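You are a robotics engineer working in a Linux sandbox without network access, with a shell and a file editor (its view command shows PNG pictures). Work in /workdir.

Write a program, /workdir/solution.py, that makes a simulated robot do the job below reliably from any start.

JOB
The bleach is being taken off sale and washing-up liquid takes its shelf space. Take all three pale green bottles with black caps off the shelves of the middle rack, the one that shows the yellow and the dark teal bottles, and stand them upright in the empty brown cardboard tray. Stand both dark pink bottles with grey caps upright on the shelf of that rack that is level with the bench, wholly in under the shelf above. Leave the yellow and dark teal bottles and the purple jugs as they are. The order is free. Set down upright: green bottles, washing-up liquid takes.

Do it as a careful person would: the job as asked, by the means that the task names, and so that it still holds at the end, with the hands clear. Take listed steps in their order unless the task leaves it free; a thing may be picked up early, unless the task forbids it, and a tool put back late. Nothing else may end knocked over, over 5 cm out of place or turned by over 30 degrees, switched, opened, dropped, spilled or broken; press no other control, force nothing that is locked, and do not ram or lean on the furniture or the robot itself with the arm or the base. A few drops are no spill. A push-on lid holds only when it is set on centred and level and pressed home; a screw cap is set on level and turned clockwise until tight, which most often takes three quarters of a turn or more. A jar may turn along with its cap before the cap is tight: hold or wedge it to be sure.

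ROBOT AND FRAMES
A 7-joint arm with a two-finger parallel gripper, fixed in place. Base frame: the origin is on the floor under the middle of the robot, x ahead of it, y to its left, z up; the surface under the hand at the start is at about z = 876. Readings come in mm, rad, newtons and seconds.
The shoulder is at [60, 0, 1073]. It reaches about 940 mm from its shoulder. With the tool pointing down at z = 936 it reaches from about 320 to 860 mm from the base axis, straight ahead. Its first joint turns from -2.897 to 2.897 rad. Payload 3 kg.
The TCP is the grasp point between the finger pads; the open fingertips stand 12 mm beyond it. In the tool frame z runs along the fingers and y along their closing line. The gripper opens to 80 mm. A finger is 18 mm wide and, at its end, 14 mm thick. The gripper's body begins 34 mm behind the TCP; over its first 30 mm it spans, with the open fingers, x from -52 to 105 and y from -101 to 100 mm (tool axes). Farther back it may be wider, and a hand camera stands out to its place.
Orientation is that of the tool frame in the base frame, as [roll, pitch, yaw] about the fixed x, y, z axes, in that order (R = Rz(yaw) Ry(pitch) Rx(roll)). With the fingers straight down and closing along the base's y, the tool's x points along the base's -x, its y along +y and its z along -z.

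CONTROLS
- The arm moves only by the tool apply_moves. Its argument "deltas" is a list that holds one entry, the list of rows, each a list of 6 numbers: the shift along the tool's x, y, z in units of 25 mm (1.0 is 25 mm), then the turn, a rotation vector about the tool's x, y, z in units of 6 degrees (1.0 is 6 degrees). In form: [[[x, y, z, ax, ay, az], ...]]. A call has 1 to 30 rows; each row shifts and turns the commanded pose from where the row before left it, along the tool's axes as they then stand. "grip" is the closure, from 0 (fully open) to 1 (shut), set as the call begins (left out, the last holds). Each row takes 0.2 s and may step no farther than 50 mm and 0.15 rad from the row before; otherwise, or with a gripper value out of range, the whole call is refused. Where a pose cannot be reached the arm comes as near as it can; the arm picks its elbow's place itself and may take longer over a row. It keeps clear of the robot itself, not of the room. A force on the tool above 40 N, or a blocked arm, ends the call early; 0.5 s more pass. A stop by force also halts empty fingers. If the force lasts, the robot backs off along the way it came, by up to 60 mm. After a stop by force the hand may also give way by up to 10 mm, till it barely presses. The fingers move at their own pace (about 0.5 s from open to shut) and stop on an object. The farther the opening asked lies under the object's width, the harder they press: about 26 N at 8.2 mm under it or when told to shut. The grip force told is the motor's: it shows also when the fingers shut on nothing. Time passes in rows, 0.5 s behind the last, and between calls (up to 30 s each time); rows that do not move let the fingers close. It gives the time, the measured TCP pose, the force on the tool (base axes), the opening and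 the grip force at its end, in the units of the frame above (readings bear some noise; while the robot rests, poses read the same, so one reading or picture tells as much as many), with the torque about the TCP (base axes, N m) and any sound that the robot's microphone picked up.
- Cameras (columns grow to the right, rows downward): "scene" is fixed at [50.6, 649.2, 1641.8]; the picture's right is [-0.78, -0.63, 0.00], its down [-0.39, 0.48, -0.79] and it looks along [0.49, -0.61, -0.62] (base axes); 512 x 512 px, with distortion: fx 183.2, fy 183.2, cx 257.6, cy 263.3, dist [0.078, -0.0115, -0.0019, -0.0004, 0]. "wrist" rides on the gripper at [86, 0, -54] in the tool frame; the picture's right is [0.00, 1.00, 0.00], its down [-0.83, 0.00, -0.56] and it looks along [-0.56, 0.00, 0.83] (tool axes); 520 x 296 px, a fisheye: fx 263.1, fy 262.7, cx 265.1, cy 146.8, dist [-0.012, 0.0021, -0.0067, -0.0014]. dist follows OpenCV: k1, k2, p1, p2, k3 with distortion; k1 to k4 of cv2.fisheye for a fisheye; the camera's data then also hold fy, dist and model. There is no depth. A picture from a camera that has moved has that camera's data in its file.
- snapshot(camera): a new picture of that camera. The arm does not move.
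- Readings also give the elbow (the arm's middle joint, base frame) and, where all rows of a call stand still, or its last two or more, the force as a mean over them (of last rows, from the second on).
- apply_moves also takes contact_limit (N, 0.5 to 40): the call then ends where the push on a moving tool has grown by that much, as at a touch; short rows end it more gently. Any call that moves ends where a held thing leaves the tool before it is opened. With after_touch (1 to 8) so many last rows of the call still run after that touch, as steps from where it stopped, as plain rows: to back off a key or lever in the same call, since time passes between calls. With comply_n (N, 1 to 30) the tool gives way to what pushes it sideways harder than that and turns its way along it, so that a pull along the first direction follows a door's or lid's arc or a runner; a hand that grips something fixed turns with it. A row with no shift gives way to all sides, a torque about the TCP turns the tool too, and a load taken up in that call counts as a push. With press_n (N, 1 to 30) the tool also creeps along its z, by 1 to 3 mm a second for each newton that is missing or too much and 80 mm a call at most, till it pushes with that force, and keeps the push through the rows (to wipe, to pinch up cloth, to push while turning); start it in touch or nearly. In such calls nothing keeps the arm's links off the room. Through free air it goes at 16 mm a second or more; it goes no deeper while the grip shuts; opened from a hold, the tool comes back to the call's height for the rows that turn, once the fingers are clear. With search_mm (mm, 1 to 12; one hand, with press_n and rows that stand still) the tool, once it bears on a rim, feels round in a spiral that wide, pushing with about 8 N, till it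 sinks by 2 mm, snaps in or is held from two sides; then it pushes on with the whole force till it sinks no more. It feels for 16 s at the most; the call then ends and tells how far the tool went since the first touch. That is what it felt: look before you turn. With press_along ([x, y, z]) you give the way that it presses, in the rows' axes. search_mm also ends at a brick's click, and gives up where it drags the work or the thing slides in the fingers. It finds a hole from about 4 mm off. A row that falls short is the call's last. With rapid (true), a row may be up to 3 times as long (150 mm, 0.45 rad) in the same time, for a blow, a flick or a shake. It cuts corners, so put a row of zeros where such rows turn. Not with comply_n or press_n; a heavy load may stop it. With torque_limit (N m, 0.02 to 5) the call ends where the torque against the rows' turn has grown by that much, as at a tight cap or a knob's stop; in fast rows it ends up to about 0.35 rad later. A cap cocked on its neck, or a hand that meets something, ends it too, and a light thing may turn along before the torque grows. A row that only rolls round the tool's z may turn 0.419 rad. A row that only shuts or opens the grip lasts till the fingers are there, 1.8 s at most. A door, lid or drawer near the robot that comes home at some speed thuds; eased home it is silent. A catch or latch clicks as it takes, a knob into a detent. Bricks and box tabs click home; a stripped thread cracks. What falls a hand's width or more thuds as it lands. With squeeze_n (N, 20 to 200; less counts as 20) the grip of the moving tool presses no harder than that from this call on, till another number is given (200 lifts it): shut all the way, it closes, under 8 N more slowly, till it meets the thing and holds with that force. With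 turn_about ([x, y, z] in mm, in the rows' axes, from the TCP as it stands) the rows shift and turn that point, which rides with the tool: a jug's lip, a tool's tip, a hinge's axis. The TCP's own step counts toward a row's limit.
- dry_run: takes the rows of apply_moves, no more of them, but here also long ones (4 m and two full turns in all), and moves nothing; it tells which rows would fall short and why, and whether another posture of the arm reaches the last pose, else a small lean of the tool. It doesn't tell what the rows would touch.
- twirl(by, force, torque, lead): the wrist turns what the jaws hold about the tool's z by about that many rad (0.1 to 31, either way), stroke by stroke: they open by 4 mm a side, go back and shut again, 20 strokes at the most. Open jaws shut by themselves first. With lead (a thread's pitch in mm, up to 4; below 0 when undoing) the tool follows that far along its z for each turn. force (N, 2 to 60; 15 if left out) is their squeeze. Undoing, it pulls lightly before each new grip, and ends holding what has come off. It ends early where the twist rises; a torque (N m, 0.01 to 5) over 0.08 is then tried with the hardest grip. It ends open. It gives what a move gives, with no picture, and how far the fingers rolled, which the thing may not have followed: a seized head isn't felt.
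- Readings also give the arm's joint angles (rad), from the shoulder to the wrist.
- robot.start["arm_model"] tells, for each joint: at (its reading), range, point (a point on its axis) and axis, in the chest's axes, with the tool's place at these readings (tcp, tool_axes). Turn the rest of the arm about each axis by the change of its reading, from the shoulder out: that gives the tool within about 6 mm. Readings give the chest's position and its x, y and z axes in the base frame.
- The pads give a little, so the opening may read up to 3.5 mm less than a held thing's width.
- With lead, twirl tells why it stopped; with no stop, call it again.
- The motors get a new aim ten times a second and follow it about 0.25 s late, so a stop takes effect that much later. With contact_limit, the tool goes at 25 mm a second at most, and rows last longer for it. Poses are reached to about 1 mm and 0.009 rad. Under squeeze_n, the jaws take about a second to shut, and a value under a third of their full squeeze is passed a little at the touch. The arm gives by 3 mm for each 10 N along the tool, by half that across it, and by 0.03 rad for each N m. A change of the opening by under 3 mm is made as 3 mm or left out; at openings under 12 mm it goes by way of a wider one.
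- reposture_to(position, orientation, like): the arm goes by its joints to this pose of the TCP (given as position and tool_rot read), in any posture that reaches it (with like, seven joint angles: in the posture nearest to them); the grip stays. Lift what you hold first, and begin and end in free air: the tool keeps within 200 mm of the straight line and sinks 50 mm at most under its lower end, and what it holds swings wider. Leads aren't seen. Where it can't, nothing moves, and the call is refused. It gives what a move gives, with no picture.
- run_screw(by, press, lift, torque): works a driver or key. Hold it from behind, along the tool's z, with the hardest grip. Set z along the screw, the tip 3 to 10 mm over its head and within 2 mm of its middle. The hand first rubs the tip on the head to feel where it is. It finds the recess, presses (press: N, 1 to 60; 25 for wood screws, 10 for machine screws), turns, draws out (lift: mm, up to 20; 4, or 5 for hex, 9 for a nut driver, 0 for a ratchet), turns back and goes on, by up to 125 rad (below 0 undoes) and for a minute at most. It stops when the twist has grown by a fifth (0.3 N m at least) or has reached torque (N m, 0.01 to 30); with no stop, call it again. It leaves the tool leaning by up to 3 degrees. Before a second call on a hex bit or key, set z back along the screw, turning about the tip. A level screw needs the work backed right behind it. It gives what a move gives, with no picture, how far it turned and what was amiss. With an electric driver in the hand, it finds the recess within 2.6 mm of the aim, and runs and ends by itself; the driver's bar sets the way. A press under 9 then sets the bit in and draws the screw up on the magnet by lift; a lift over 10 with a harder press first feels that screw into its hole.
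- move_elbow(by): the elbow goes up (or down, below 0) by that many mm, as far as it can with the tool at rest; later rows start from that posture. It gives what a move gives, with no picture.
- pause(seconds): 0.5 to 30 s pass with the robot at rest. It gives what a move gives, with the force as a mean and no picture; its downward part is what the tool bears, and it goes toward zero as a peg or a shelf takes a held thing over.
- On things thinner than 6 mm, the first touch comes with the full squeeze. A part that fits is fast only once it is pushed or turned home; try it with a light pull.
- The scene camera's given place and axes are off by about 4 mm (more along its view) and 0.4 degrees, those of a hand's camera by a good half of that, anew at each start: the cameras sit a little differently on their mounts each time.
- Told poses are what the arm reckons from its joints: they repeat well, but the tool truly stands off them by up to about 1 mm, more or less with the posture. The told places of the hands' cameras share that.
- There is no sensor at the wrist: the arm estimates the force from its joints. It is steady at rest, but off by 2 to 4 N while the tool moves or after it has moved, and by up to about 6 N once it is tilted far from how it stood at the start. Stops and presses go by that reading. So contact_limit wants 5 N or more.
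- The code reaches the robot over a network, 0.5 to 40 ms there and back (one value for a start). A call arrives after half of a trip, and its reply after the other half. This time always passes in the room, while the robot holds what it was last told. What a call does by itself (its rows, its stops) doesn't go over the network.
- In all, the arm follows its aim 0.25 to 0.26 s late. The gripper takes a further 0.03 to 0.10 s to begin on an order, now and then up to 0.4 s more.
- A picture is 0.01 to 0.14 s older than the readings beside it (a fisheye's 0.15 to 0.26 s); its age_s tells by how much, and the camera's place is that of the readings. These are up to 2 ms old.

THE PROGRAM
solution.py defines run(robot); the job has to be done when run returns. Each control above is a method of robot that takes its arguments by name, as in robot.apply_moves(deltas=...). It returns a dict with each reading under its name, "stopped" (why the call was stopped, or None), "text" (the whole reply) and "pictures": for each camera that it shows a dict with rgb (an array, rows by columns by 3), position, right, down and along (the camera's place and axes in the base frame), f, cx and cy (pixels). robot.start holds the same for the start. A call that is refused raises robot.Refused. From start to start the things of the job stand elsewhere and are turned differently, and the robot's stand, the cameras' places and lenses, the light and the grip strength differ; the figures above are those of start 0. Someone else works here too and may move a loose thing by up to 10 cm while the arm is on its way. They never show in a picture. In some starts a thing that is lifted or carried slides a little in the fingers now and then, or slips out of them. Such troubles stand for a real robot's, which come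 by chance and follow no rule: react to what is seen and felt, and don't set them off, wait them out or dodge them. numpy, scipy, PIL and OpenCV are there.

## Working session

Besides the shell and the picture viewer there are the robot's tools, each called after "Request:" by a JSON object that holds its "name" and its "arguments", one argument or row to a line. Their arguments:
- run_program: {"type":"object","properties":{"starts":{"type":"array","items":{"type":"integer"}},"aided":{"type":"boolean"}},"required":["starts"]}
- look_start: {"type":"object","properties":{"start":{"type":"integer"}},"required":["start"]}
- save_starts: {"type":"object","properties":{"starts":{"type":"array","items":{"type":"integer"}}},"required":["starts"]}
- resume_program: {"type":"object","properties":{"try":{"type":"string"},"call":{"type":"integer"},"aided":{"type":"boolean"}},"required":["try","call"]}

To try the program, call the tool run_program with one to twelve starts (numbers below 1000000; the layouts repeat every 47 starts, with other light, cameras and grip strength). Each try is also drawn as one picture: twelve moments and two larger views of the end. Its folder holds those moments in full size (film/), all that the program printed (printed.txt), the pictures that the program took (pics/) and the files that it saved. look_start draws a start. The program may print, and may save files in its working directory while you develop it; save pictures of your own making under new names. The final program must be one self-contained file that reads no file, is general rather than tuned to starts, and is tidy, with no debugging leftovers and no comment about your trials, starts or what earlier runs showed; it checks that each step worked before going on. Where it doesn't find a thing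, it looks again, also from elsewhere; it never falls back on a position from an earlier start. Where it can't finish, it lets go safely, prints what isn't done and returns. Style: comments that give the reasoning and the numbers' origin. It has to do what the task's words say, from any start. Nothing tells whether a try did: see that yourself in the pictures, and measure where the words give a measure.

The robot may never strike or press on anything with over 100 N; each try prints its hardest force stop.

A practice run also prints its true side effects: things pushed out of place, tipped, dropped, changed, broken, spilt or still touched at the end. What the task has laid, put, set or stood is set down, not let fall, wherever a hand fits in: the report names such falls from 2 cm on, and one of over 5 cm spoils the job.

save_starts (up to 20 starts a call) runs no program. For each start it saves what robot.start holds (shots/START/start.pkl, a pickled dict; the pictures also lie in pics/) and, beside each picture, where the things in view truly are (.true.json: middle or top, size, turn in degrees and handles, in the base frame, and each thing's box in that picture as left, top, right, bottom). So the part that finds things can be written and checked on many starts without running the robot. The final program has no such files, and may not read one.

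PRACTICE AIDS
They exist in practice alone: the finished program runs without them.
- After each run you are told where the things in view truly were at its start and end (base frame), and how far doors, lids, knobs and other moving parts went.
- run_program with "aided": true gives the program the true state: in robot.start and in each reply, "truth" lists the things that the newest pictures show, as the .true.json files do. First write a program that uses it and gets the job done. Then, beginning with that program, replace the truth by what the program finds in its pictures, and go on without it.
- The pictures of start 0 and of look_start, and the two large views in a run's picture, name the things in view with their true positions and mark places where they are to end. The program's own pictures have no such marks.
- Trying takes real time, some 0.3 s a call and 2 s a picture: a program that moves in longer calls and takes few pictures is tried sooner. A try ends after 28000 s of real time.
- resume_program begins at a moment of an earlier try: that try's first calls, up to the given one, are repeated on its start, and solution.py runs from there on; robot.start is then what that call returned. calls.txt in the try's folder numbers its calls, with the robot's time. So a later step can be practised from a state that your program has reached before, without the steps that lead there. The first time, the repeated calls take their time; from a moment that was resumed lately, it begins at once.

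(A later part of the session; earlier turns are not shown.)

```bash
cd /workdir && cat src/f_job.py
```

```text
# ------------------------------------------------------------------ the job
OPEN = 62.0  # mm between the pads: 15 on either side of a cap
LIFT = 15.0  # a bottle moves this far above a shelf, so that it stays clear if it slides a little in the fingers
# The bottles are taken by their caps: the bodies leave only 5 mm a side in the open jaws, and at cap height the
# hand passes over the shoulders of other goods. Under a shelf the fingers must point nearly level. The camera
# goes below the hand, where there is more room.
PITCHES = np.radians([4, 10, 16, 22, 29, 37, 50, 65, 85])


def grip_axes(pitches, rolls=(0.0,)):
    return np.array([tool_axes(0.0, pitch) @ Rot.from_euler("z", roll).as_matrix() for pitch in pitches for roll in rolls])


def moved_tool(q, by):
    p, R = tool_pose(q)
    return solve_ik(p + by, R, q, spare=0.04)


def unrolled(q, steps=12):
    """The path that turns the closing line level, about the fingers' own axis."""
    p, R = tool_pose(q)
    roll, path = np.arctan2(R[2, 1], -R[2, 0]), [q]
    for f in np.arange(1, steps + 1) / steps:
        path.append(solve_ik(p, R @ Rot.from_euler("z", -f * roll).as_matrix(), path[-1], spare=0.04)[0][0])


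def legs(path, marks):
    """A path in parts that end where the TCP has these distances left to go; each with its distance."""
    left, at = np.r_[np.cumsum(norm(np.diff(tool_pose(path)[0], axis=0))[::-1])[::-1], 0], 0
    for mark in marks:
        stop = int(np.argmax(left <= mark))
        if stop > at or mark == marks[0]:
            yield path[at:stop + 1], float(left[stop])
            at = stop


class Job:
    def __init__(self, robot):
        self.arm = Arm(robot)
        self.scene = Scene(np.array(robot.start["pictures"]["scene"]["position"]))
        self.eyes = Eyes(robot, self.arm, self.scene)

    # -------------------------------------------------------------- looking around
    def view(self, places, yaw, dip, *keep_out):
        """Take a picture from the first of these camera places that can be reached, looking along yaw and down
        by dip. The camera looks 34 degrees to the side of the fingers."""
        arm, R = self.arm, tool_axes(yaw, dip + np.radians(34))
        space = Space(self.scene.solids() + list(keep_out), arm.width)
        for place in places:
            point = place - R @ CAMERA_AT
            q, miss = solve_ik(point, R, arm.q, spare=0.2)
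            if miss[0] > 1 or space.gap(q)[0] < 30 or abs(q[0, 2]) > 1.2:
                q, gap, _ = postures_at(space, point, R, any_yaw=False)
                q = q[gap >= max(min(gap.max(initial=0), 30), 20)][:2]
            with contextlib.suppress(Strayed):
                arm.follow(space, way_out(space, arm.q))
                path = find_path(space, arm.q, q, wanted=14)
                if path is not None:
                    arm.follow(space, path)
                    return self.eyes.look()

    def survey_bench(self, aside):
        """Down at the bench, from a ring round the base."""
        for yaw in np.radians([-75, -25, 25, 75]) + 0.25 * aside:
            places = [np.r_[SHOULDER[:2] + r * unit(yaw), z] for z in (1430, 1380) for r in (220, 260, 190)]
            self.view(places, yaw, np.radians(68 - 8 * abs(aside)))

    def survey_racks(self, aside):
        for yaw in np.radians([50, 0, -50]) + 0.25 * aside:
            self.view([np.r_[r * unit(yaw), z] for z in (1400, 1340) for r in (320, 280)], yaw, np.radians(8))

    def survey_shelves(self, aside):
        """Along both shelves from above the goods' shoulders, to see those at the back too."""
        rack = self.scene.rack
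        own, unknown = rack.to_own(SHOULDER)[1], rack.box(-10, RACK_DEPTH, -BAY, BAY, BENCH, 2100)
        for z, dip, sides in ((1170, 20, [-400, -130, 130, 400]), (1480, 8, [330, 0, -330])):
            for v in np.array(sides) + 90 * aside:
                places = [rack.point(u, v + f * (own - v), z)
                          for u, f in ((-230 + 60 * abs(aside), 0), (-280, 0.2), (-200, 0.4), (-330, 0.4))]
                self.view(places, rack.yaw + np.clip((v - own) / 2500 - v / 1800, -0.3, 0.3), np.radians(dip), unknown)

    def survey(self):
        """Find everything afresh. While something is missing, the views are taken again from a little aside."""
        arm, scene, eyes = self.arm, self.scene, self.eyes
        if scene.rack is None:
            arm.grip(80)
            if arm.p[2] < 1280:  # clear of whatever stands on the bench
                arm.check(arm.shift((1280 - arm.p[2]) * UP, 30))
        else:
            eyes.pictures = []
        for aside in (0, 1, -1):
            self.survey_bench(aside)
            if scene.rack is None:
                self.survey_racks(aside)
                if not eyes.find_rack():
                    continue
            eyes.take_stock(WANTED)
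            self.survey_shelves(aside)
            eyes.take_stock(OUTLINES)
            if not scene.missing():
                break
        else:
            if scene.rack is None:
                raise Trouble("the rack was not found")
        eyes.align_on_tray()
        eyes.sure = True
        arm.grip(OPEN)

    # -------------------------------------------------------------- choosing a move
    def grasps(self, thing, axes, *without):
        """Postures with the open fingers round the cap, their clearance there and lifted, and their axes' number."""
        space = Space(self.scene.solids(thing, *without), OPEN)
        q, _, aim = postures_at(space, thing.grip_point() + LIFT / 2 * UP, axes)
        if len(q) == 0:
            return q, np.zeros(0), aim
        (low, miss_low), (high, miss_high) = moved_tool(q, -LIFT / 2 * UP), moved_tool(q, LIFT / 2 * UP)
        return low, np.where(miss_low + miss_high < 1, np.minimum(space.gap(low), space.gap(high)), -99), aim

    def free_spots(self, thing, spots, room):
        """Those of the spots (x, y, z of the foot) where the bottle would stand this clear of everything else."""
        others = Space([s for s in self.scene.solids(thing) if s[6] < BENCH + 100 < s[7] + 90], 0).solids[:-len(ROBOT_SOLIDS)]
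        centres = spots[:, None] + 100 * UP
        return spots[solid_gap(others, centres, np.array([0, 35, 100.0])).min(1) > room]

    def final_spots(self, thing):
        if thing.kind == "green" and not self.scene.tray:
            return np.zeros((0, 3))
        if thing.kind == "green":  # two rows of three, 14 mm from the walls and 24 from each other
            x, y = np.meshgrid([-97, 0, 97], [-47, 47])
            return self.free_spots(thing, self.scene.tray.point(x.ravel(), y.ravel(), BENCH + TRAY_WALL), 10)
        u, v = np.meshgrid([85, 180], np.arange(-425, 426, 25))
        spots = self.free_spots(thing, self.scene.rack.point(u.ravel(), v.ravel(), BENCH), 22)
        chosen = []
        for spot in spots[np.argsort(norm(spots - SHOULDER))]:
            if all(norm(spot - other) > 45 for other in chosen):
                chosen.append(spot)
        return np.reshape(chosen[:12], (-1, 3))

    def resting_spots(self, thing):
        """Open places about an arm's easy reach away, where a bottle can be taken again with any pitch."""
        u, v = np.meshgrid([-330, -260, -190, -120, -60, 60], np.arange(-560, 561, 70))
        spots = self.scene.rack.point(u.ravel(), v.ravel(), BENCH)
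        reach = norm((spots - SHOULDER)[:, :2])
        spots = self.free_spots(thing, spots[(reach > 480) & (reach < 740)], 60)
        if self.scene.tray:
            spots = spots[(np.abs(self.scene.tray.to_own(spots)) > TRAY_HALF).any(1)]
        spots = spots[norm(spots[:, :2] - thing.xy) > 80]
        return spots[np.argsort(norm(spots[:, :2] - thing.xy))[:8]]

    def plan(self, thing, spots, axes, least, later):
        """A grasp, the spot and the postures over it, with this much clearance and with paths between them.
        later: grasps of the other bottles, which the bottle in its new place should leave free."""
        q, gap, aim = self.grasps(thing, axes)
        best = np.array([gap[aim == k].max(initial=-99) for k in range(len(axes))])
        usable = [k for k in np.argsort(-np.minimum(best, 20) - 0.01 * np.arange(len(axes))) if best[k] >= least]
        usable = usable[:3] + usable[3:][-1:]
        if not usable or len(spots) == 0:
            return None
        kinds, places = (n.ravel() for n in np.meshgrid(usable, np.arange(len(spots))))
        hand = Space(self.scene.solids(thing), OPEN)
        ends, room, pair = postures_at(hand, spots[places] + (GRIP_HEIGHT[thing.kind] + LIFT) * UP, axes[kinds], tries=40)
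        if len(ends) == 0:
            return None
        down, miss = moved_tool(ends, -LIFT * UP)
        room = np.where(miss < 1, np.minimum(room, hand.gap(down)), -99)
        for i in np.flatnonzero((np.abs(axes[kinds[pair], 2, 1]) > 0.05) & (room > least)):
            room[i] = min(room[i], least_gap(hand, unrolled(ends[i])))
        worth = np.zeros(len(spots))
        for n, spot in enumerate(spots):
            there = Space(Thing(thing.kind, spot[:2], spot[2]).solids(), OPEN)
            for other, other_gap in later:
                kept = np.minimum(other_gap, there.gap(other)).max()
                worth[n] -= 3 * np.clip(min(other_gap.max(), 20) - kept, 0, 25)
            if any(other.kind == thing.kind and other is not thing for other in self.scene.pending()):
                left = np.minimum(room, there.gap(ends)) >= 12
                worth[n] += 3 * min(len(set(places[pair[left]]) - {n}), 3)
        room[worth[places[pair]] < -2 * (20 - least)] = -99
        score = np.minimum(best[kinds[pair]], 20) + np.minimum(room, 20) + worth[places[pair]]
        score[room < least] = -np.inf
        # Each pitch is tried with its best end postures, then with any; a short carry counts for more than room.
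        found = []
        for slack in (4, 15):
            for k in sorted(usable, key=lambda k: -score[kinds[pair] == k].max(initial=-np.inf)):
                fit = (kinds[pair] == k) & (score > score.max() - slack) & (score > -np.inf)
                starts = q[(aim == k) & (gap >= max(least, min(best[k], 20) - slack))]
                loaded = Space(self.scene.solids(thing), 31, thing.as_load(axes[k]))
                carry = find_path(loaded, moved_tool(starts, LIFT * UP)[0], ends[fit], 80) if fit.any() else None
                if carry is not None:
                    end = norm(ends - carry[-1]).argmin()
                    found.append((len(carry) / 5 - score[end] - 2 * min(least_gap(loaded, carry), 8), end, carry))
                    if len(carry) < 90:
                        break
            if found and min(len(f[2]) for f in found) < 130:
                break
        for _, end, carry in sorted(found, key=lambda f: f[0]):
            approach = find_path(Space(self.scene.solids(), OPEN), self.arm.q, moved_tool(carry[:1], -LIFT * UP)[0])
            if approach is not None:
                return thing, approach, spots[places[pair[end]]], carry
        return None

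    def choose(self):
        """The next move. Deep bottles go first, while the bench is still clear for the forearm; a bottle that cannot
        go straight to its place is set down where it can be taken afresh."""
        scene, empty = self.scene, Space(self.scene.solids(), OPEN)
        self.arm.follow(empty, way_out(empty, self.arm.q))
        pending = sorted(scene.pending(), key=lambda t: (t.kind == "pink", t.z >= UPPER, -norm(t.xy - SHOULDER[:2])))
        level = grip_axes(PITCHES)
        rolled = grip_axes(PITCHES[:4], np.radians([-12, 12])), grip_axes(PITCHES[:4], np.radians([-22, 22])), grip_axes(PITCHES[:4], np.radians([-32, 32])), grip_axes(PITCHES[:4], np.radians([-40, 40]))
        needs = {}
        for thing in pending:
            if scene.rack.to_own(thing.xy)[0] > 0:
                for axes in (level[:6], *rolled):
                    q, gap, _ = self.grasps(thing, axes, *pending)
                    if gap.max(initial=0) > 4:
                        needs[thing] = q, gap, axes
                        break
        for least in (12, 4):
            for thing in pending:
                later = [need[:2] for other, need in needs.items() if other is not thing]
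                shelved = scene.rack.to_own(thing.xy)[0] > 0
                if shelved and thing not in needs:
                    continue
                move = None
                if shelved and len(needs[thing][2]) == 8:
                    for axes in rolled:
                        move = move or self.plan(thing, self.resting_spots(thing), axes, 4, later)
                else:
                    axes = level[:6] if shelved or thing.kind == "pink" else level
                    move = self.plan(thing, self.final_spots(thing), axes, least, later)
                    if move is None and least < 12 and thing.moves < 3:
                        move = self.plan(thing, self.resting_spots(thing), level[:6] if shelved else level, least, later)
                if move:
                    return move
        return None

    # -------------------------------------------------------------- making it
    def reach(self, path):
        """Bring the fingers round the cap, with fresh looks on the way: from afar the scene camera sees more, from near
        the wrist camera. If something has been moved, the way that the hand came is the one known to be free."""
        space, behind = Space(self.scene.solids(), OPEN), []
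        for leg, left in legs(path, (9999, 800, 450, 260, 160, 90, 40, 0)):
            self.arm.follow(space, leg)
            behind.append(leg)
            if not all(self.eyes.check(camera) for camera in ["wrist"] * (left <= 260) + ["scene"] * (left > 90)):
                back = np.vstack(behind[-4:])[::-1]
                if least_gap(Space(self.scene.solids(), OPEN), back) > 2:
                    self.arm.follow(space, back)
                raise Trouble("something seems to have been moved")

    def take(self, thing):
        arm = self.arm
        arm.grip(0)
        if not 26 < arm.width < 36:
            arm.grip(OPEN)
            raise Trouble("the fingers did not close on a cap")
        arm.holding = thing.as_load(arm.R)
        thing.moves += 1
        before = self.eyes.hang(thing)
        with contextlib.suppress(Stopped):
            arm.check(arm.shift(LIFT * UP, 3))
        slid = self.eyes.hang(thing) - before

    def way_to(self, thing, spots):
        """For the bottle in the hand: one of the spots and a path to just above it, or None."""
        if len(spots) == 0:
            return None
        arm, solids = self.arm, self.scene.solids(thing)
        loaded = Space(solids, 31, arm.holding)
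        R = tool_pose(loaded.level(arm.q[None])[0][0])[1]
        ends, room, place = postures_at(Space(solids, OPEN), spots + (GRIP_HEIGHT[thing.kind] + LIFT) * UP, R)
        out = way_out(loaded, arm.q)
        for least in (12, 4):
            path = find_path(loaded, out[-1], ends[room >= least])
            if path is not None:
                return spots[place[norm(ends - path[-1]).argmin()]], np.vstack([out[:-1], path])
        return None

    def travel(self, thing, path):
        """Carry the bottle along a path; False if something is seen to have been moved. It fills the wrist camera's
        picture, so the scene camera keeps watch, last before the bottle's foot comes level with the tray's rim.
        The rest of the way is felt for."""
        arm, loaded = self.arm, Space(self.scene.solids(thing), 31, self.arm.holding)
        for leg, left in legs(path, (600, 260, 100, 0)):
            if left > 0:
                arm.follow(loaded, leg)
                if not self.eyes.check("scene", thing):
                    return False
            else:
                arm.follow(loaded, leg, contact_limit=14)
        if abs(arm.R[2, 1]) > 0.05:
            arm.follow(loaded, unrolled(arm.q))
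        return True

    def lower(self, thing, surface):
        """Lower the bottle till it stands on a surface at this height. A touch that comes early may mean that it
        has slid, and counts if a second push gets no farther; it cannot have slid by more than its cap's height."""
        arm, down = self.arm, surface + GRIP_HEIGHT[thing.kind]
        for _ in range(12):
            start = arm.p[2]
            try:
                arm.check(arm.shift(max(down - 8 - start, -60) * UP, 2, contact_limit=6))
            except Stopped:
                if arm.p[2] < down + 3 or (arm.p[2] > start - 1.5 and arm.p[2] < down + 22):
                    return
                if arm.p[2] > start - 1.5:
                    raise
            if arm.p[2] < down - 6:
                break
        raise Stopped("the bottle did not come to stand where it should")

    def carry(self, thing, spot, path):
        """Stand the bottle on the spot or, if that can no longer be had, on another."""
        arm, origin = self.arm, np.r_[thing.xy, thing.z][None]
        loaded = Space(self.scene.solids(thing), 31, arm.holding)
        path = polish(loaded, np.vstack([arm.q, path[1:]]), 4, 9)  # the bottle was not taken exactly as planned
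        way = (spot, path) if least_gap(loaded, path) > 2 else self.way_to(thing, spot[None])
        wanted, bumped = spot[None], False
        for _ in range(8):
            choices = [wanted, self.final_spots(thing)] * (not bumped) + [self.resting_spots(thing), origin]
            way = way or next(filter(None, (self.way_to(thing, spots) for spots in choices)), None)
            if way is None:
                break
            (spot, path), way = way, None
            try:
                if self.travel(thing, path):
                    return self.lower(thing, spot[2])
                wanted = np.zeros((0, 3))
            except Strayed:
                pass
            except Stopped:  # the scene must be wrong hereabouts, so the bottle is parked till after a new survey
                bumped, self.eyes.sure = True, False
                with contextlib.suppress(Stopped):
                    arm.check(arm.shift(LIFT * UP, 3))
        self.eyes.sure = False
        with contextlib.suppress(Stopped):  # no way is left, so it is stood on whatever is under it
            self.lower(thing, self.scene.surface(arm.p))

    def let_go(self, thing):
        arm = self.arm
        thing.xy, thing.z, arm.holding = arm.p[:2].copy(), self.scene.surface(arm.p), None
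        arm.grip(OPEN)

    def make(self, thing, approach, spot, path):
        self.reach(approach)
        try:
            self.take(thing)
            self.carry(thing, spot, path)
        except Slipped:
            self.let_go(thing)
            self.eyes.check("scene")
            raise
        self.let_go(thing)

    def work(self):
        """Survey, move bottles till none is left or something is in doubt, and so on, till a survey leaves no move
        to make. So the last survey checks the result, and it ends with the hand well clear."""
        for _ in range(10):
            try:
                self.survey()
                moves = 0
                while self.eyes.sure and moves < 15 and (move := self.choose()):
                    moves += 1
                    with contextlib.suppress(Strayed):
                        self.make(*move)
                if moves == 0:
                    break
            except Trouble as why:
                print(f"Looking again: {why}.")

    def report(self):
        scene = self.scene
        faults = ["the rack was not found"] if scene.rack is None else (
            [f"a {kind} {'was' if kind == 'tray' else 'bottle was'} not found" for kind in scene.missing()]
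            + [f"a {thing.kind} bottle is not in its place" for thing in scene.pending()])
        print("Not done: " + "; ".join(faults) + "." if faults else "Done: all five bottles are seen in their places.")


def run(robot):
    job = Job(robot)
    job.work()
    job.report()
```

```bash
cd /workdir && cat src/d1_picture.py src/d2_things.py
```

```text
# ------------------------------------------------------------------ pictures
# Colours as (warm, green) = ((R - B) / 2, G - (R + B) / 2) of the channels' logarithms, which shade does not
# change; the room's grey is (0, 0). Then their spread, how much darker than usual they can be (the pale bottles'
# mirror images in the shelves are darker), and whose they are. Bodies come first, then labels.
COLOURS = [
    (0.00, 0.17, 0.03, -0.8, "green"), (0.27, -0.46, 0.07, -1.6, "pink"), (0.32, 0.04, 0.035, -1.6, "tray"),
    (-0.03, -0.12, 0.03, -0.05, "purple"), (0.13, 0.07, 0.025, -0.05, "purple"),
    (0.85, 0.42, 0.14, -1.6, "yellow"), (0.36, 0.39, 0.07, -1.6, "yellow"),
    (-0.52, 0.44, 0.10, -1.6, "teal"), (-0.30, 0.30, 0.05, -1.6, "teal"), (0.03, 0.29, 0.03, -1.6, "teal"),
    (0.02, 0.00, 0.035, -9, "grey"), (-0.10, 0.00, 0.035, -9, "grey"), (-0.07, 0.07, 0.03, -9, "grey"),
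    (-0.16, 0.13, 0.035, -9, "grey"),
]
FAR = 9999.0


class Picture:
    def __init__(self, data, balls):
        """balls: centres and radii of the robot's parts, which hide what lies behind them."""
        self.lens, self.position = data, np.array(data["position"])
        self.axes = np.array([data["right"], data["down"], data["along"]])
        self.fisheye = data["model"] == "fisheye"
        logs = np.log(cv2.GaussianBlur(data["rgb"].astype(np.float32), (0, 0), 0.8) + 4)
        r, g, b = logs.transpose(2, 0, 1)
        self.light, self.tint = logs.mean(2), np.dstack([(r - b) / 2, g - (r + b) / 2])
        self.rays = self.pixel_rays()
        self.open = self.rays @ self.axes[2] > (np.cos(1.06) if self.fisheye else 0)  # the fisheye's corners are black
        for centre, radius in balls:
            self.open &= ~self.cone(centre, radius + 4)
        self.shares, self.depths = {}, {}
        self.clear_light = np.where(self.full_size(self.open), self.light, np.nan)

    def pixel_rays(self):
        """The directions of every second pixel of every second row."""
        c = self.lens
        K = np.array([[c["f"], 0, c["cx"]], [0, c["fy"], c["cy"]], [0, 0, 1]])
        grid = np.stack(np.meshgrid(*(np.arange(0.5, n, 2) for n in self.light.shape[::-1])), -1)
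        flat = (cv2.fisheye if self.fisheye else cv2).undistortPoints(grid.reshape(-1, 1, 2), K, np.array(c["dist"]))
        rays = np.c_[flat[:, 0], np.ones(len(flat))] @ self.axes
        return np.float32(rays / norm(rays)[:, None]).reshape(*grid.shape[:2], 3)

    def remount(self, shift, turn):
        """Correct the camera's place and axes by a shift and a turn, both in its own axes. The turn is about the
        fingertips, 100 mm ahead, so that it leaves them where they were seen."""
        turn = Rot.from_rotvec(turn @ self.axes).as_matrix().T
        self.position = self.position + shift @ self.axes + 100 * (self.axes[2] - self.axes[2] @ turn)
        self.axes, self.rays, self.depths = self.axes @ turn, self.rays @ np.float32(turn), {}

    def cone(self, centre, radius):
        to = np.float32(centre - self.position)
        return self.rays @ to > (np.sqrt(to @ to - radius ** 2) if norm(to) > radius else -FAR)

    def full_size(self, layer):
        return cv2.resize(np.float32(layer), self.light.shape[::-1], interpolation=cv2.INTER_NEAREST)

    def pixels(self, points):
        """Column and row of points in the room; outside the picture for those behind the camera."""
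        c, k = self.lens, np.float32(self.lens["dist"])
        x, y, z = np.moveaxis(np.float32(points - self.position) @ np.float32(self.axes.T), -1, 0)
        r = np.sqrt(x * x + y * y) + 1e-6
        angle = np.minimum(np.arctan2(r, z), 1.4 if self.fisheye else 1.15)
        if self.fisheye:
            t = angle ** 2
            scale = angle * (1 + t * (k[0] + t * (k[1] + t * (k[2] + t * k[3])))) / r
            x, y = x * scale, y * scale
        else:
            x, y = x * np.tan(angle) / r, y * np.tan(angle) / r
            t = x * x + y * y
            scale = 1 + t * (k[0] + t * (k[1] + t * k[4])) + 2 * (k[2] * y + k[3] * x)
            x, y = x * scale + k[3] * t, y * scale + k[2] * t
        return x * np.float32(c["f"]) + np.float32(c["cx"]), y * np.float32(c["fy"]) + np.float32(c["cy"])

    def sample(self, layer, points):
        """The layer's values at these points of the room (n, m, 3); zero outside the picture."""
        return cv2.remap(layer, *self.pixels(points), cv2.INTER_LINEAR)

    def classify(self, cast, usual):
        """Each pixel's share in each kind, given the camera's colour cast and usual brightness. Gloss pales a colour,
        so its spread is wider towards grey; grain makes the colour of dark pixels less sure."""
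        warm, green = np.moveaxis(self.tint - np.float32(cast), -1, 0)
        grain = 0.25 * np.exp(-2 * self.light)
        odds = {}
        for a, b, spread, darkest, kind in COLOURS:
            size = float(np.hypot(a, b))
            across, along = spread ** 2 + grain, spread ** 2 + grain + (0.2 * size) ** 2
            off = ((warm * b - green * a) / size) ** 2 / across + ((warm * a + green * b) / size - size) ** 2 / along
            odds[kind] = odds.get(kind, 0) + np.exp(-off / 2) / np.sqrt(across * along) * (self.light > usual + darkest)
        total = sum(odds.values()) + 1.0
        self.shares = {kind: np.float16(value / total) for kind, value in odds.items()}

    def depth(self, solids):
        """How far each ray runs before it meets one of the solids, each taken as an eight-sided prism."""
        depth = np.full(self.open.shape, FAR, np.float32)
        for one in solids:
            if one not in self.depths:
                x, y, yaw, hx, hy, r, foot, top = one
                middle, turns = np.array([x, y, (foot + top) / 2]), np.arange(4) * np.pi / 4
                some = np.flatnonzero(self.cone(middle, norm(np.array([hx, hy, (top - foot) / 2]))))
                sides = np.vstack([np.c_[unit(yaw + turns).T, np.zeros(4)], UP])
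                half = np.r_[np.abs(unit(turns)).T @ [hx - r, hy - r] + r, (top - foot) / 2][:, None]
                rate = np.float32(sides) @ self.rays.reshape(-1, 3)[some].T + 1e-9
                at, span = np.float32(sides @ (middle - self.position))[:, None] / rate, np.float32(half) / np.abs(rate)
                enter = (at - span).max(0)
                hit = (enter > 0) & (enter < (at + span).min(0))
                self.depths[one] = np.int32(some[hit]), enter[hit]
            some, enter = self.depths[one]
            depth.flat[some] = np.minimum(depth.flat[some], enter)
        return depth


def climb(score, start, steps, rounds):
    """The best place near start, and its score: a grid round the best so far, which shrinks once its middle wins."""
    grid = np.indices([3] * len(steps)).reshape(len(steps), -1).T - 1.0
    best, steps = np.array(start, float), np.array(steps, float)
    for _ in range(8 * rounds):
        values = score(best + grid * steps)
        if values.max() > values[len(grid) // 2]:
            best = best + grid[values.argmax()] * steps
            continue
        steps, rounds = steps / 2, rounds - 1
        if rounds == 0:
            break
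    return best, values.max()


def peaks(score, size):
    """The indices of a map's local maxima, best first."""
    found = np.argwhere(score == ndimage.maximum_filter(score, size))
    return [tuple(i) for i in found[np.argsort(-score[tuple(found.T)])]]


def beside_edges(edges, span, count):
    """Points along straight edges (one end, other end, way to the brighter side): first all those on the brighter
    side, then their partners."""
    first, last, across = np.array(edges, float).transpose(1, 0, 2)
    along = first[:, None] + np.linspace(0, 1, count)[:, None] * (last - first)[:, None]
    return np.stack([along + span * across[:, None], along - span * across[:, None]]).reshape(1, -1, 3)


def step_score(picture, layer, points):
    light = picture.sample(layer, points).reshape(len(points), 2, -1)
    return np.tanh(np.where(light.min(1) > 1, light[:, 0] - light[:, 1], 0) / 0.3).sum(1)


# The wrist camera's right, down and along in the tool's axes, and the edges between the open fingers' light metal
# and dark pads, on the side that faces it.
CAMERA_AXES = np.array([[0, 1, 0], [-0.8262, 0, -0.5634], [-0.5634, 0, 0.8262]])
FINGER_EDGES = [edge for s in (-1, 1) for edge in (((9, s * 51, 8.3), (9, s * 49.1, -3.8), (0, s, 0)),
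                                                   ((9, s * 47.9, -6.3), (9, s * 39.6, -14.2), (0, s * 0.7, -0.7)))]


def mount_error(pictures):
    """Where the wrist camera truly sits, against its told place and in its own axes, from where it sees the fingers."""
    view, light = pictures[0], np.mean([picture.light for picture in pictures], 0)
    own = (beside_edges(FINGER_EDGES, 0.6, 16) - CAMERA_AT) @ CAMERA_AXES.T

    def score(errors):
        return step_score(view, 1 + light / 3, view.position + (own - errors[:, None]) @ view.axes)

    errors = np.indices((17, 17, 7)).reshape(3, -1).T * [0.8, 0.8, 2] - [6.4, 6.4, 6]
    return climb(score, errors[score(errors).argmax()], [0.4, 0.4, 1], 3)[0]


# Straight edges of the rack and its bench in the rack's axes. The decks' lips are lighter than the shade under
# them, the floor and the wall than the steel, and where two racks' posts meet there is a dark seam.
BENCH_FRONT, BENCH_END = -397.0, -781.0
LEVEL_EDGES = [((0, -400, z), (0, 400, z), (0, 0, way)) for z, way in ((1218, 1), (1251, -1), (1582, 1))] + [
    ((u, -v, BENCH), (u, v, BENCH), (way, 0, 0))
    for u, v, way in ((BENCH_FRONT, 750, -1), (BENCH_FRONT, 400, -1), (2, 480, -1), (377, 480, 1))]
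CROSS_EDGES = [((0, side * v, BENCH + 20), (0, side * v, 1330), (0, side * way, 0)) for side in (-1, 1)
               for v, way in ((496, 1), (535, -1), (541, 1))] + [
    ((BENCH_FRONT, BENCH_END, BENCH), (0, BENCH_END, BENCH), (0, -1, 0))]


def fit_rack(pictures):
    """The rack's front that lays its edges best on the pictures' edges, or None if none fits well. Poses are the
    rack's yaw and the base's u and v; the level edges give the first two, whatever the third."""
    def score(poses, edges=LEVEL_EDGES + CROSS_EDGES, span=3, count=40):
        own = beside_edges(edges, span, count)
        u, v = own[..., 0] - poses[:, 1:2], own[..., 1] - poses[:, 2:3]
        c, s = np.cos(poses[:, :1]), np.sin(poses[:, :1])
        points = np.stack([c * u - s * v, s * u + c * v, own[..., 2] + 0 * u], -1)
        return sum(step_score(picture, picture.clear_light, points) for picture in pictures)

    grid = np.stack(np.meshgrid(np.radians(np.arange(-90, 90, 0.75)), np.arange(-900, -430, 5), 0), -1)[:, :, 0]
    rough = np.array([score(row, LEVEL_EDGES, 7, 24) for row in grid])
    fits = []
    for peak in peaks(rough, 3)[:30]:
        pose = climb(lambda p: score(np.c_[p, 0 * p[:, 0]], LEVEL_EDGES, 4), grid[peak][:2], [0.007, 3], 2)[0]
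        poses = np.array([[*pose, v] for v in np.arange(-BAY, BAY, 3)])
        fits.append(climb(score, poses[score(poses, CROSS_EDGES, 3, 16).argmax()], [0.005, 3, 3], 2))
    (yaw, u, v), best = max(fits, key=lambda fit: fit[1])
    return Plan2D(Plan2D((0, 0), yaw).to_base([-u, -v]), yaw) if best > 200 else None


def refine_rack(pictures, rack):
    """The rack's front again, together with the camera's small turn on its mount. Turns count as mm at 500 mm."""
    own = beside_edges(LEVEL_EDGES + CROSS_EDGES, 2.5, 80)[0]

    def misfit(x):
        points = Plan2D(rack.xy + x[:2], rack.yaw + x[2] / 500).point(*own.T)
        turned = [points - np.cross(x[3:] @ p.axes / 500, points - p.position - 100 * p.axes[2]) for p in pictures]
        return x[3:] @ x[3:] / 2 - sum(step_score(p, p.clear_light, at[None])[0] for p, at in zip(pictures, turned))

    x = minimize(misfit, np.zeros(6), method="Nelder-Mead",
                 options={"initial_simplex": 2 * np.eye(7, 6, -1), "xatol": 0.1, "fatol": 0.5}).x
    return Plan2D(rack.xy + x[:2], rack.yaw + x[2] / 500), x[3:] / 500
# ------------------------------------------------------------------ finding things
# The coloured part of each kind, foot to neck: height, half depth, half width, shift to the left, and how much
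# a wrong colour counts there (little on a pale label). Then how square the section is (2 is round).
OUTLINES = {
    "green": ([(0, 30, 30, 0, 1), (8, 35, 35, 0, 1), (18, 35, 35, 0, 1), (22, 35, 35, 0, -1), (76, 35, 35, 0, -1),
               (80, 35, 35, 0, 1), (90, 35, 35, 0, 1), (100, 33, 33, 0, 1), (110, 30, 30, 0, 1), (122, 32.5, 32.5, 0, 1), (140, 34, 34, 0, 1),
               (155, 32, 32, 0, 1), (165, 28.5, 28.5, 0, 1), (175, 23.5, 23.5, 0, 1), (185, 16, 16, 0, 1)], 2),
    "pink": ([(0, 31, 31, 0, 1), (6, 34, 34, 0, 1), (22, 34, 34, 0, 1), (26, 34, 34, 0, 0.1), (108, 34, 34, 0, 0.1),
              (122, 34, 34, 0, 1), (140, 31, 31, 0, 1), (160, 24, 24, 0, 1), (180, 17, 17, 0, 1),
              (190, 14.5, 14.5, 0, 0.5), (197, 14.5, 14.5, 0, 0.5)], 2),
    "purple": ([(0, 26, 55, 0, 1), (8, 29, 58.5, 0, 1), (22, 29, 58.5, 0, 1), (28, 29, 58.5, 0, 0.2), (162, 29, 58.5, 0, 0.2),
                (170, 29, 58.5, 0, 1), (185, 29, 58.5, 0, 1), (200, 28, 54, 0, 1), (212, 25, 44, 2, 1),
                (222, 17, 22, 5, 1)], 3.5),
    "yellow": ([(0, 21, 35, 0, 1), (8, 23, 37.5, 0, 1), (195, 23, 37.5, 0, 1), (208, 18, 20, 0, 1)], 3.5),
    "teal": ([(0, 23, 44, 0, 1), (10, 25, 47, 0, 0.4), (115, 25, 47, 0, 0.4), (135, 24, 37, 9, 0.4), (164, 18, 19, 21, 0.4)], 3.5),
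    "tray": ([(0, 150, 100, 0, 1), (60, 150, 100, 0, 1), (60, 1, 1, 0, 1)], 100),
}


@functools.lru_cache(None)
def skin(kind, spacing):
    """A kind's surface in patches of about this size: their middles, their outward areas and their weights."""
    rows, power = np.array(OUTLINES[kind][0], float), OUTLINES[kind][1]
    along = np.r_[0, np.cumsum(norm(np.diff(rows[:, [0, 2]], axis=0)))]
    at = np.linspace(0, along[-1], int(along[-1] / spacing) + 2)
    if kind == "tray":  # its rim is a sharp edge
        at = np.union1d(at, along)
    z, a, b, left, weight = (np.interp(at, along, column)[:, None] for column in rows.T)
    c, s = unit(np.linspace(0, 2 * np.pi, 8 * int(0.4 * (a + b).max() / spacing + 1) + 1))
    out = (np.abs(c) ** power + np.abs(s) ** power) ** (-1 / power)
    mesh = np.stack([a * c * out, b * s * out + left, z + 0 * c], -1)
    # A point anywhere in each patch, as their middles would leave the outline loose by half a patch.
    up, on = np.random.default_rng(0).random((2, len(at) - 1, len(c) - 1, 1))
    rings = up * mesh[1:, 1:] + (1 - up) * mesh[:-1, 1:], up * mesh[1:, :-1] + (1 - up) * mesh[:-1, :-1]
    middles = on * rings[0] + (1 - on) * rings[1]
    areas = np.cross(mesh[1:, 1:] - mesh[:-1, :-1], mesh[1:, :-1] - mesh[:-1, 1:]) / 2
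    return middles.reshape(-1, 3), areas.reshape(-1, 3), ((weight[1:] + weight[:-1]) / 2 + 0 * c[1:]).ravel()


class Evidence:
    """What some pictures say for and against a thing of one kind at any place, given all else that is known."""

    def __init__(self, scene, pictures, kind, *without):
        self.kind, self.layers, self.facing = kind, [], scene.rack.yaw
        others = [thing for thing in scene.things if thing not in without]
        for picture in pictures:
            # Pixels that belong to a thing of the same kind say nothing for one more; hidden ones say nothing at all.
            taken = picture.depth([s for thing in others if thing.kind == kind for s in thing.solids()]) < FAR
            depth = picture.depth(scene.screens() + [s for thing in others for s in thing.solids()]) * picture.open
            share = np.float32(picture.shares[kind])
            self.layers.append((picture, np.dstack([share * picture.full_size(~taken), 1 - share, picture.full_size(depth)])))

    def weigh(self, poses, z, spacing):
        """For each pose (x, y, yaw), the pixels of its outline that have the kind's colour and that have not."""
        middles, areas, weights = skin(self.kind, spacing)
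        turns = Rot.from_euler("z", poses[:, 2:]).as_matrix().transpose(0, 2, 1)
        points = np.float32(middles @ turns + np.c_[poses[:, :2], np.full(len(poses), z)][:, None])
        areas, pro, con = np.float32(areas @ turns), 0, 0
        for picture, layer in self.layers:
            back = np.float32(picture.position) - points
            distance = np.sqrt(np.einsum("nmk,nmk->nm", back, back))
            seen = picture.sample(layer, points)
            size = (np.maximum(np.einsum("nmk,nmk->nm", back, areas), 0) * picture.lens["f"] ** 2 / distance ** 3
                    * (seen[..., 2] > distance - 10))
            pro = pro + (size * seen[..., 0]) @ (weights >= 0)
            con = con + (size * seen[..., 1]) @ np.maximum(weights, 0) + (size * seen[..., 0]) @ np.maximum(-weights, 0)
        return pro, con

    def score(self, poses, z, spacing):
        batches = np.array_split(poses, len(poses) * len(skin(self.kind, spacing)[0]) // 100000 + 1)
        return np.concatenate([np.subtract(*self.weigh(batch, z, spacing)) for batch in batches])

    def fit(self, pose, z, step=8.0):
        """The best pose near this one, the pixels that speak for it and their share of all that were seen."""
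        fine = 8.0 if self.kind == "tray" else 5.0
        if self.kind in GRIP_HEIGHT:
            pose = np.r_[climb(lambda xy: self.score(np.c_[xy, 0 * xy[:, 0]], z, fine), pose[:2], [step, step], 5)[0], 0]
        else:
            # The turn of other goods hardly shows in their outlines; they are stood facing the front, give or take.
            liking = 0 if self.kind == "tray" else 0.4 * self.weigh(pose[None], z, 8.0)[0]
            pose = climb(lambda poses: self.score(poses, z, 8.0) - liking * (poses[:, 2] - self.facing) ** 2, pose,
                         [step, step, step / 100], 4)[0]
        (pro,), (con,) = self.weigh(pose[None], z, fine)
        return pose, pro, pro / (pro + con + 1)


def search_things(scene, pictures, kind, spots, z, most):
    """Add up to so many things of this kind that stand at height z near some of the spots (a grid of x, y).
    Returns how many were added."""
    yaws = np.radians(np.arange(0, 180, 15)) if kind == "tray" else [scene.rack.yaw]
    poses = np.concatenate([np.dstack([spots, np.full(spots.shape[:2], yaw)])[:, :, None] for yaw in yaws], 2)
    evidence = Evidence(scene, pictures, kind)
    rough = evidence.score(poses.reshape(-1, 3), z, 45.0 if kind == "tray" else 26.0).reshape(poses.shape[:3])
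    added = 0
    for peak in peaks(rough, 5)[:12]:
        if added >= most or rough[peak] <= 0:
            break
        if evidence.score(poses[peak][None], z, 13.0)[0] > 0:
            pose, pixels, share = evidence.fit(poses[peak], z)
            if share > 0.6 and pixels > 300 and all(
                    norm(other.xy - pose[:2]) > 45 or other.z != z or "tray" in (kind, other.kind) for other in scene.things):
                scene.things.append(Thing(kind, pose[:2], z, pose[2]))
                evidence, added = Evidence(scene, pictures, kind), added + 1
    return added


def refit(scene, pictures, thing, step=8.0):
    pose, pixels, share = Evidence(scene, pictures, thing.kind, thing).fit(thing.pose, thing.z, step)
    thing.xy, thing.yaw = pose[:2], pose[2]
    return pixels, share


def find_things(scene, pictures, kinds):
    """Things in front are found first; with them known, those that they half hide stand out in the next round."""
    def grid(u0, u1, v0, v1, step):
        return scene.rack.to_base(np.stack(np.meshgrid(np.arange(u0, u1, step), np.arange(v0, v1, step)), -1))

    shelf = grid(25, RACK_DEPTH - 25, 25 - POST_INSIDE, POST_INSIDE - 25, 15)
    level = grid(BENCH_FRONT, RACK_DEPTH - 25, BENCH_END, 900, 15)
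    places = [("tray", grid(BENCH_FRONT + 60, -60, -680, 800, 35), BENCH), ("pink", level, BENCH)]
    places += [(kind, shelf, z) for kind in ("teal", "yellow", "purple") for z in (BENCH, UPPER)]
    places += [("green", level, BENCH), ("green", shelf, UPPER)]
    scene.things = []
    for turn in range(3):
        added = 0
        if turn == 1 and scene.tray:  # with bottles in it, the tray fits as well crosswise until they are known
            scene.things.remove(scene.tray)
        for kind, spots, z in places:
            most = WANTED.get(kind, 20) - len(scene.of_kind(kind))
            added += kind in kinds and most > 0 and search_things(scene, pictures, kind, spots, z, most)
        if not added:
            break
        for thing in scene.things:
            refit(scene, pictures, thing)


def find_cards(scene, pictures):
    """The price cards, by the yellow rim that hangs below a deck's lip in most pictures that show the place."""
    cards, v = [], np.arange(-POST_INSIDE, POST_INSIDE, 4)
    for deck in DECKS[:2]:
        points = scene.rack.point(-1, v[:, None], deck - np.arange(CARD_DROP - 25, CARD_DROP + 4, 2))
        votes = 0
        for picture in pictures:
            seen = picture.sample(picture.full_size(picture.open), points).min(1) > 0.5
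            votes = votes + seen * np.sign(picture.sample(np.float32(picture.shares["yellow"]), points).max(1) - 0.5)
        runs = ndimage.find_objects(ndimage.label(ndimage.binary_closing(votes > 0, np.ones(7)))[0])
        cards += [(v[run][0] - 3, v[run][-1] + 3, deck) for run in runs if len(v[run]) > 12]
    return cards


def find_clutter(scene, pictures):
    """Boxes round whatever else lies on the bench: the space through which no picture shows the bare, dark top."""
    rack, known = scene.rack, scene.screens() + [s for thing in scene.things for s in thing.solids()]
    u, v, z = np.meshgrid(np.arange(BENCH_FRONT + 20, -5, 10), np.arange(-600, 601, 10), BENCH + np.arange(14, 320, 10), indexing="ij")
    points = rack.point(u, v, z).reshape(-1, z.shape[2], 3)
    free = busy = False
    for picture in pictures:
        top = picture.sample(picture.light, points[:, :1])
        if (top > 1).sum() > 200:
            bare = np.float32(picture.shares["grey"]) * (picture.light < np.median(top[top > 1]) + 0.3)
            depth = picture.full_size(picture.depth(known) * picture.open)
            seen = picture.sample(np.dstack([cv2.erode(bare, np.ones((5, 5))), bare, depth]), points)
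            free = free | (seen[..., 0] > 0.5) & (seen[..., 2] > norm(points - picture.position))
            busy = busy | (seen[..., 1] < 0.5) & (seen[..., 2] > FAR - 1)
    height = 10 * np.cumprod(busy & ~free, 1).sum(1).reshape(u.shape[:2])
    patches = ndimage.label(ndimage.binary_opening(height > 0, np.ones((4, 4))))[0]
    clutter = []
    for n, part in enumerate(ndimage.find_objects(patches)):
        own = height[patches == n + 1]  # seen from above, a low thing's middle looks higher than it is
        top = 320 if np.median(own) > 80 else max(np.median(own), 40)
        clutter.append(rack.box(u[part].min() - 5, u[part].max() + 5, v[part].min() - 5, v[part].max() + 5, BENCH, BENCH + top))
    # Clear things do not show this way, so the back of the bench beside the rack is kept out of as far as can be.
    for side in (-1, 1):
        places = [rack.to_own(thing.xy) for thing in scene.of_kind("pink")]
        edge = max([610] + [side * v + 55 for u, v in places if u > -230])
        clutter.append(rack.box(-170, 0, side * edge, side * 1200, BENCH, BENCH + 300))
    return clutter
```

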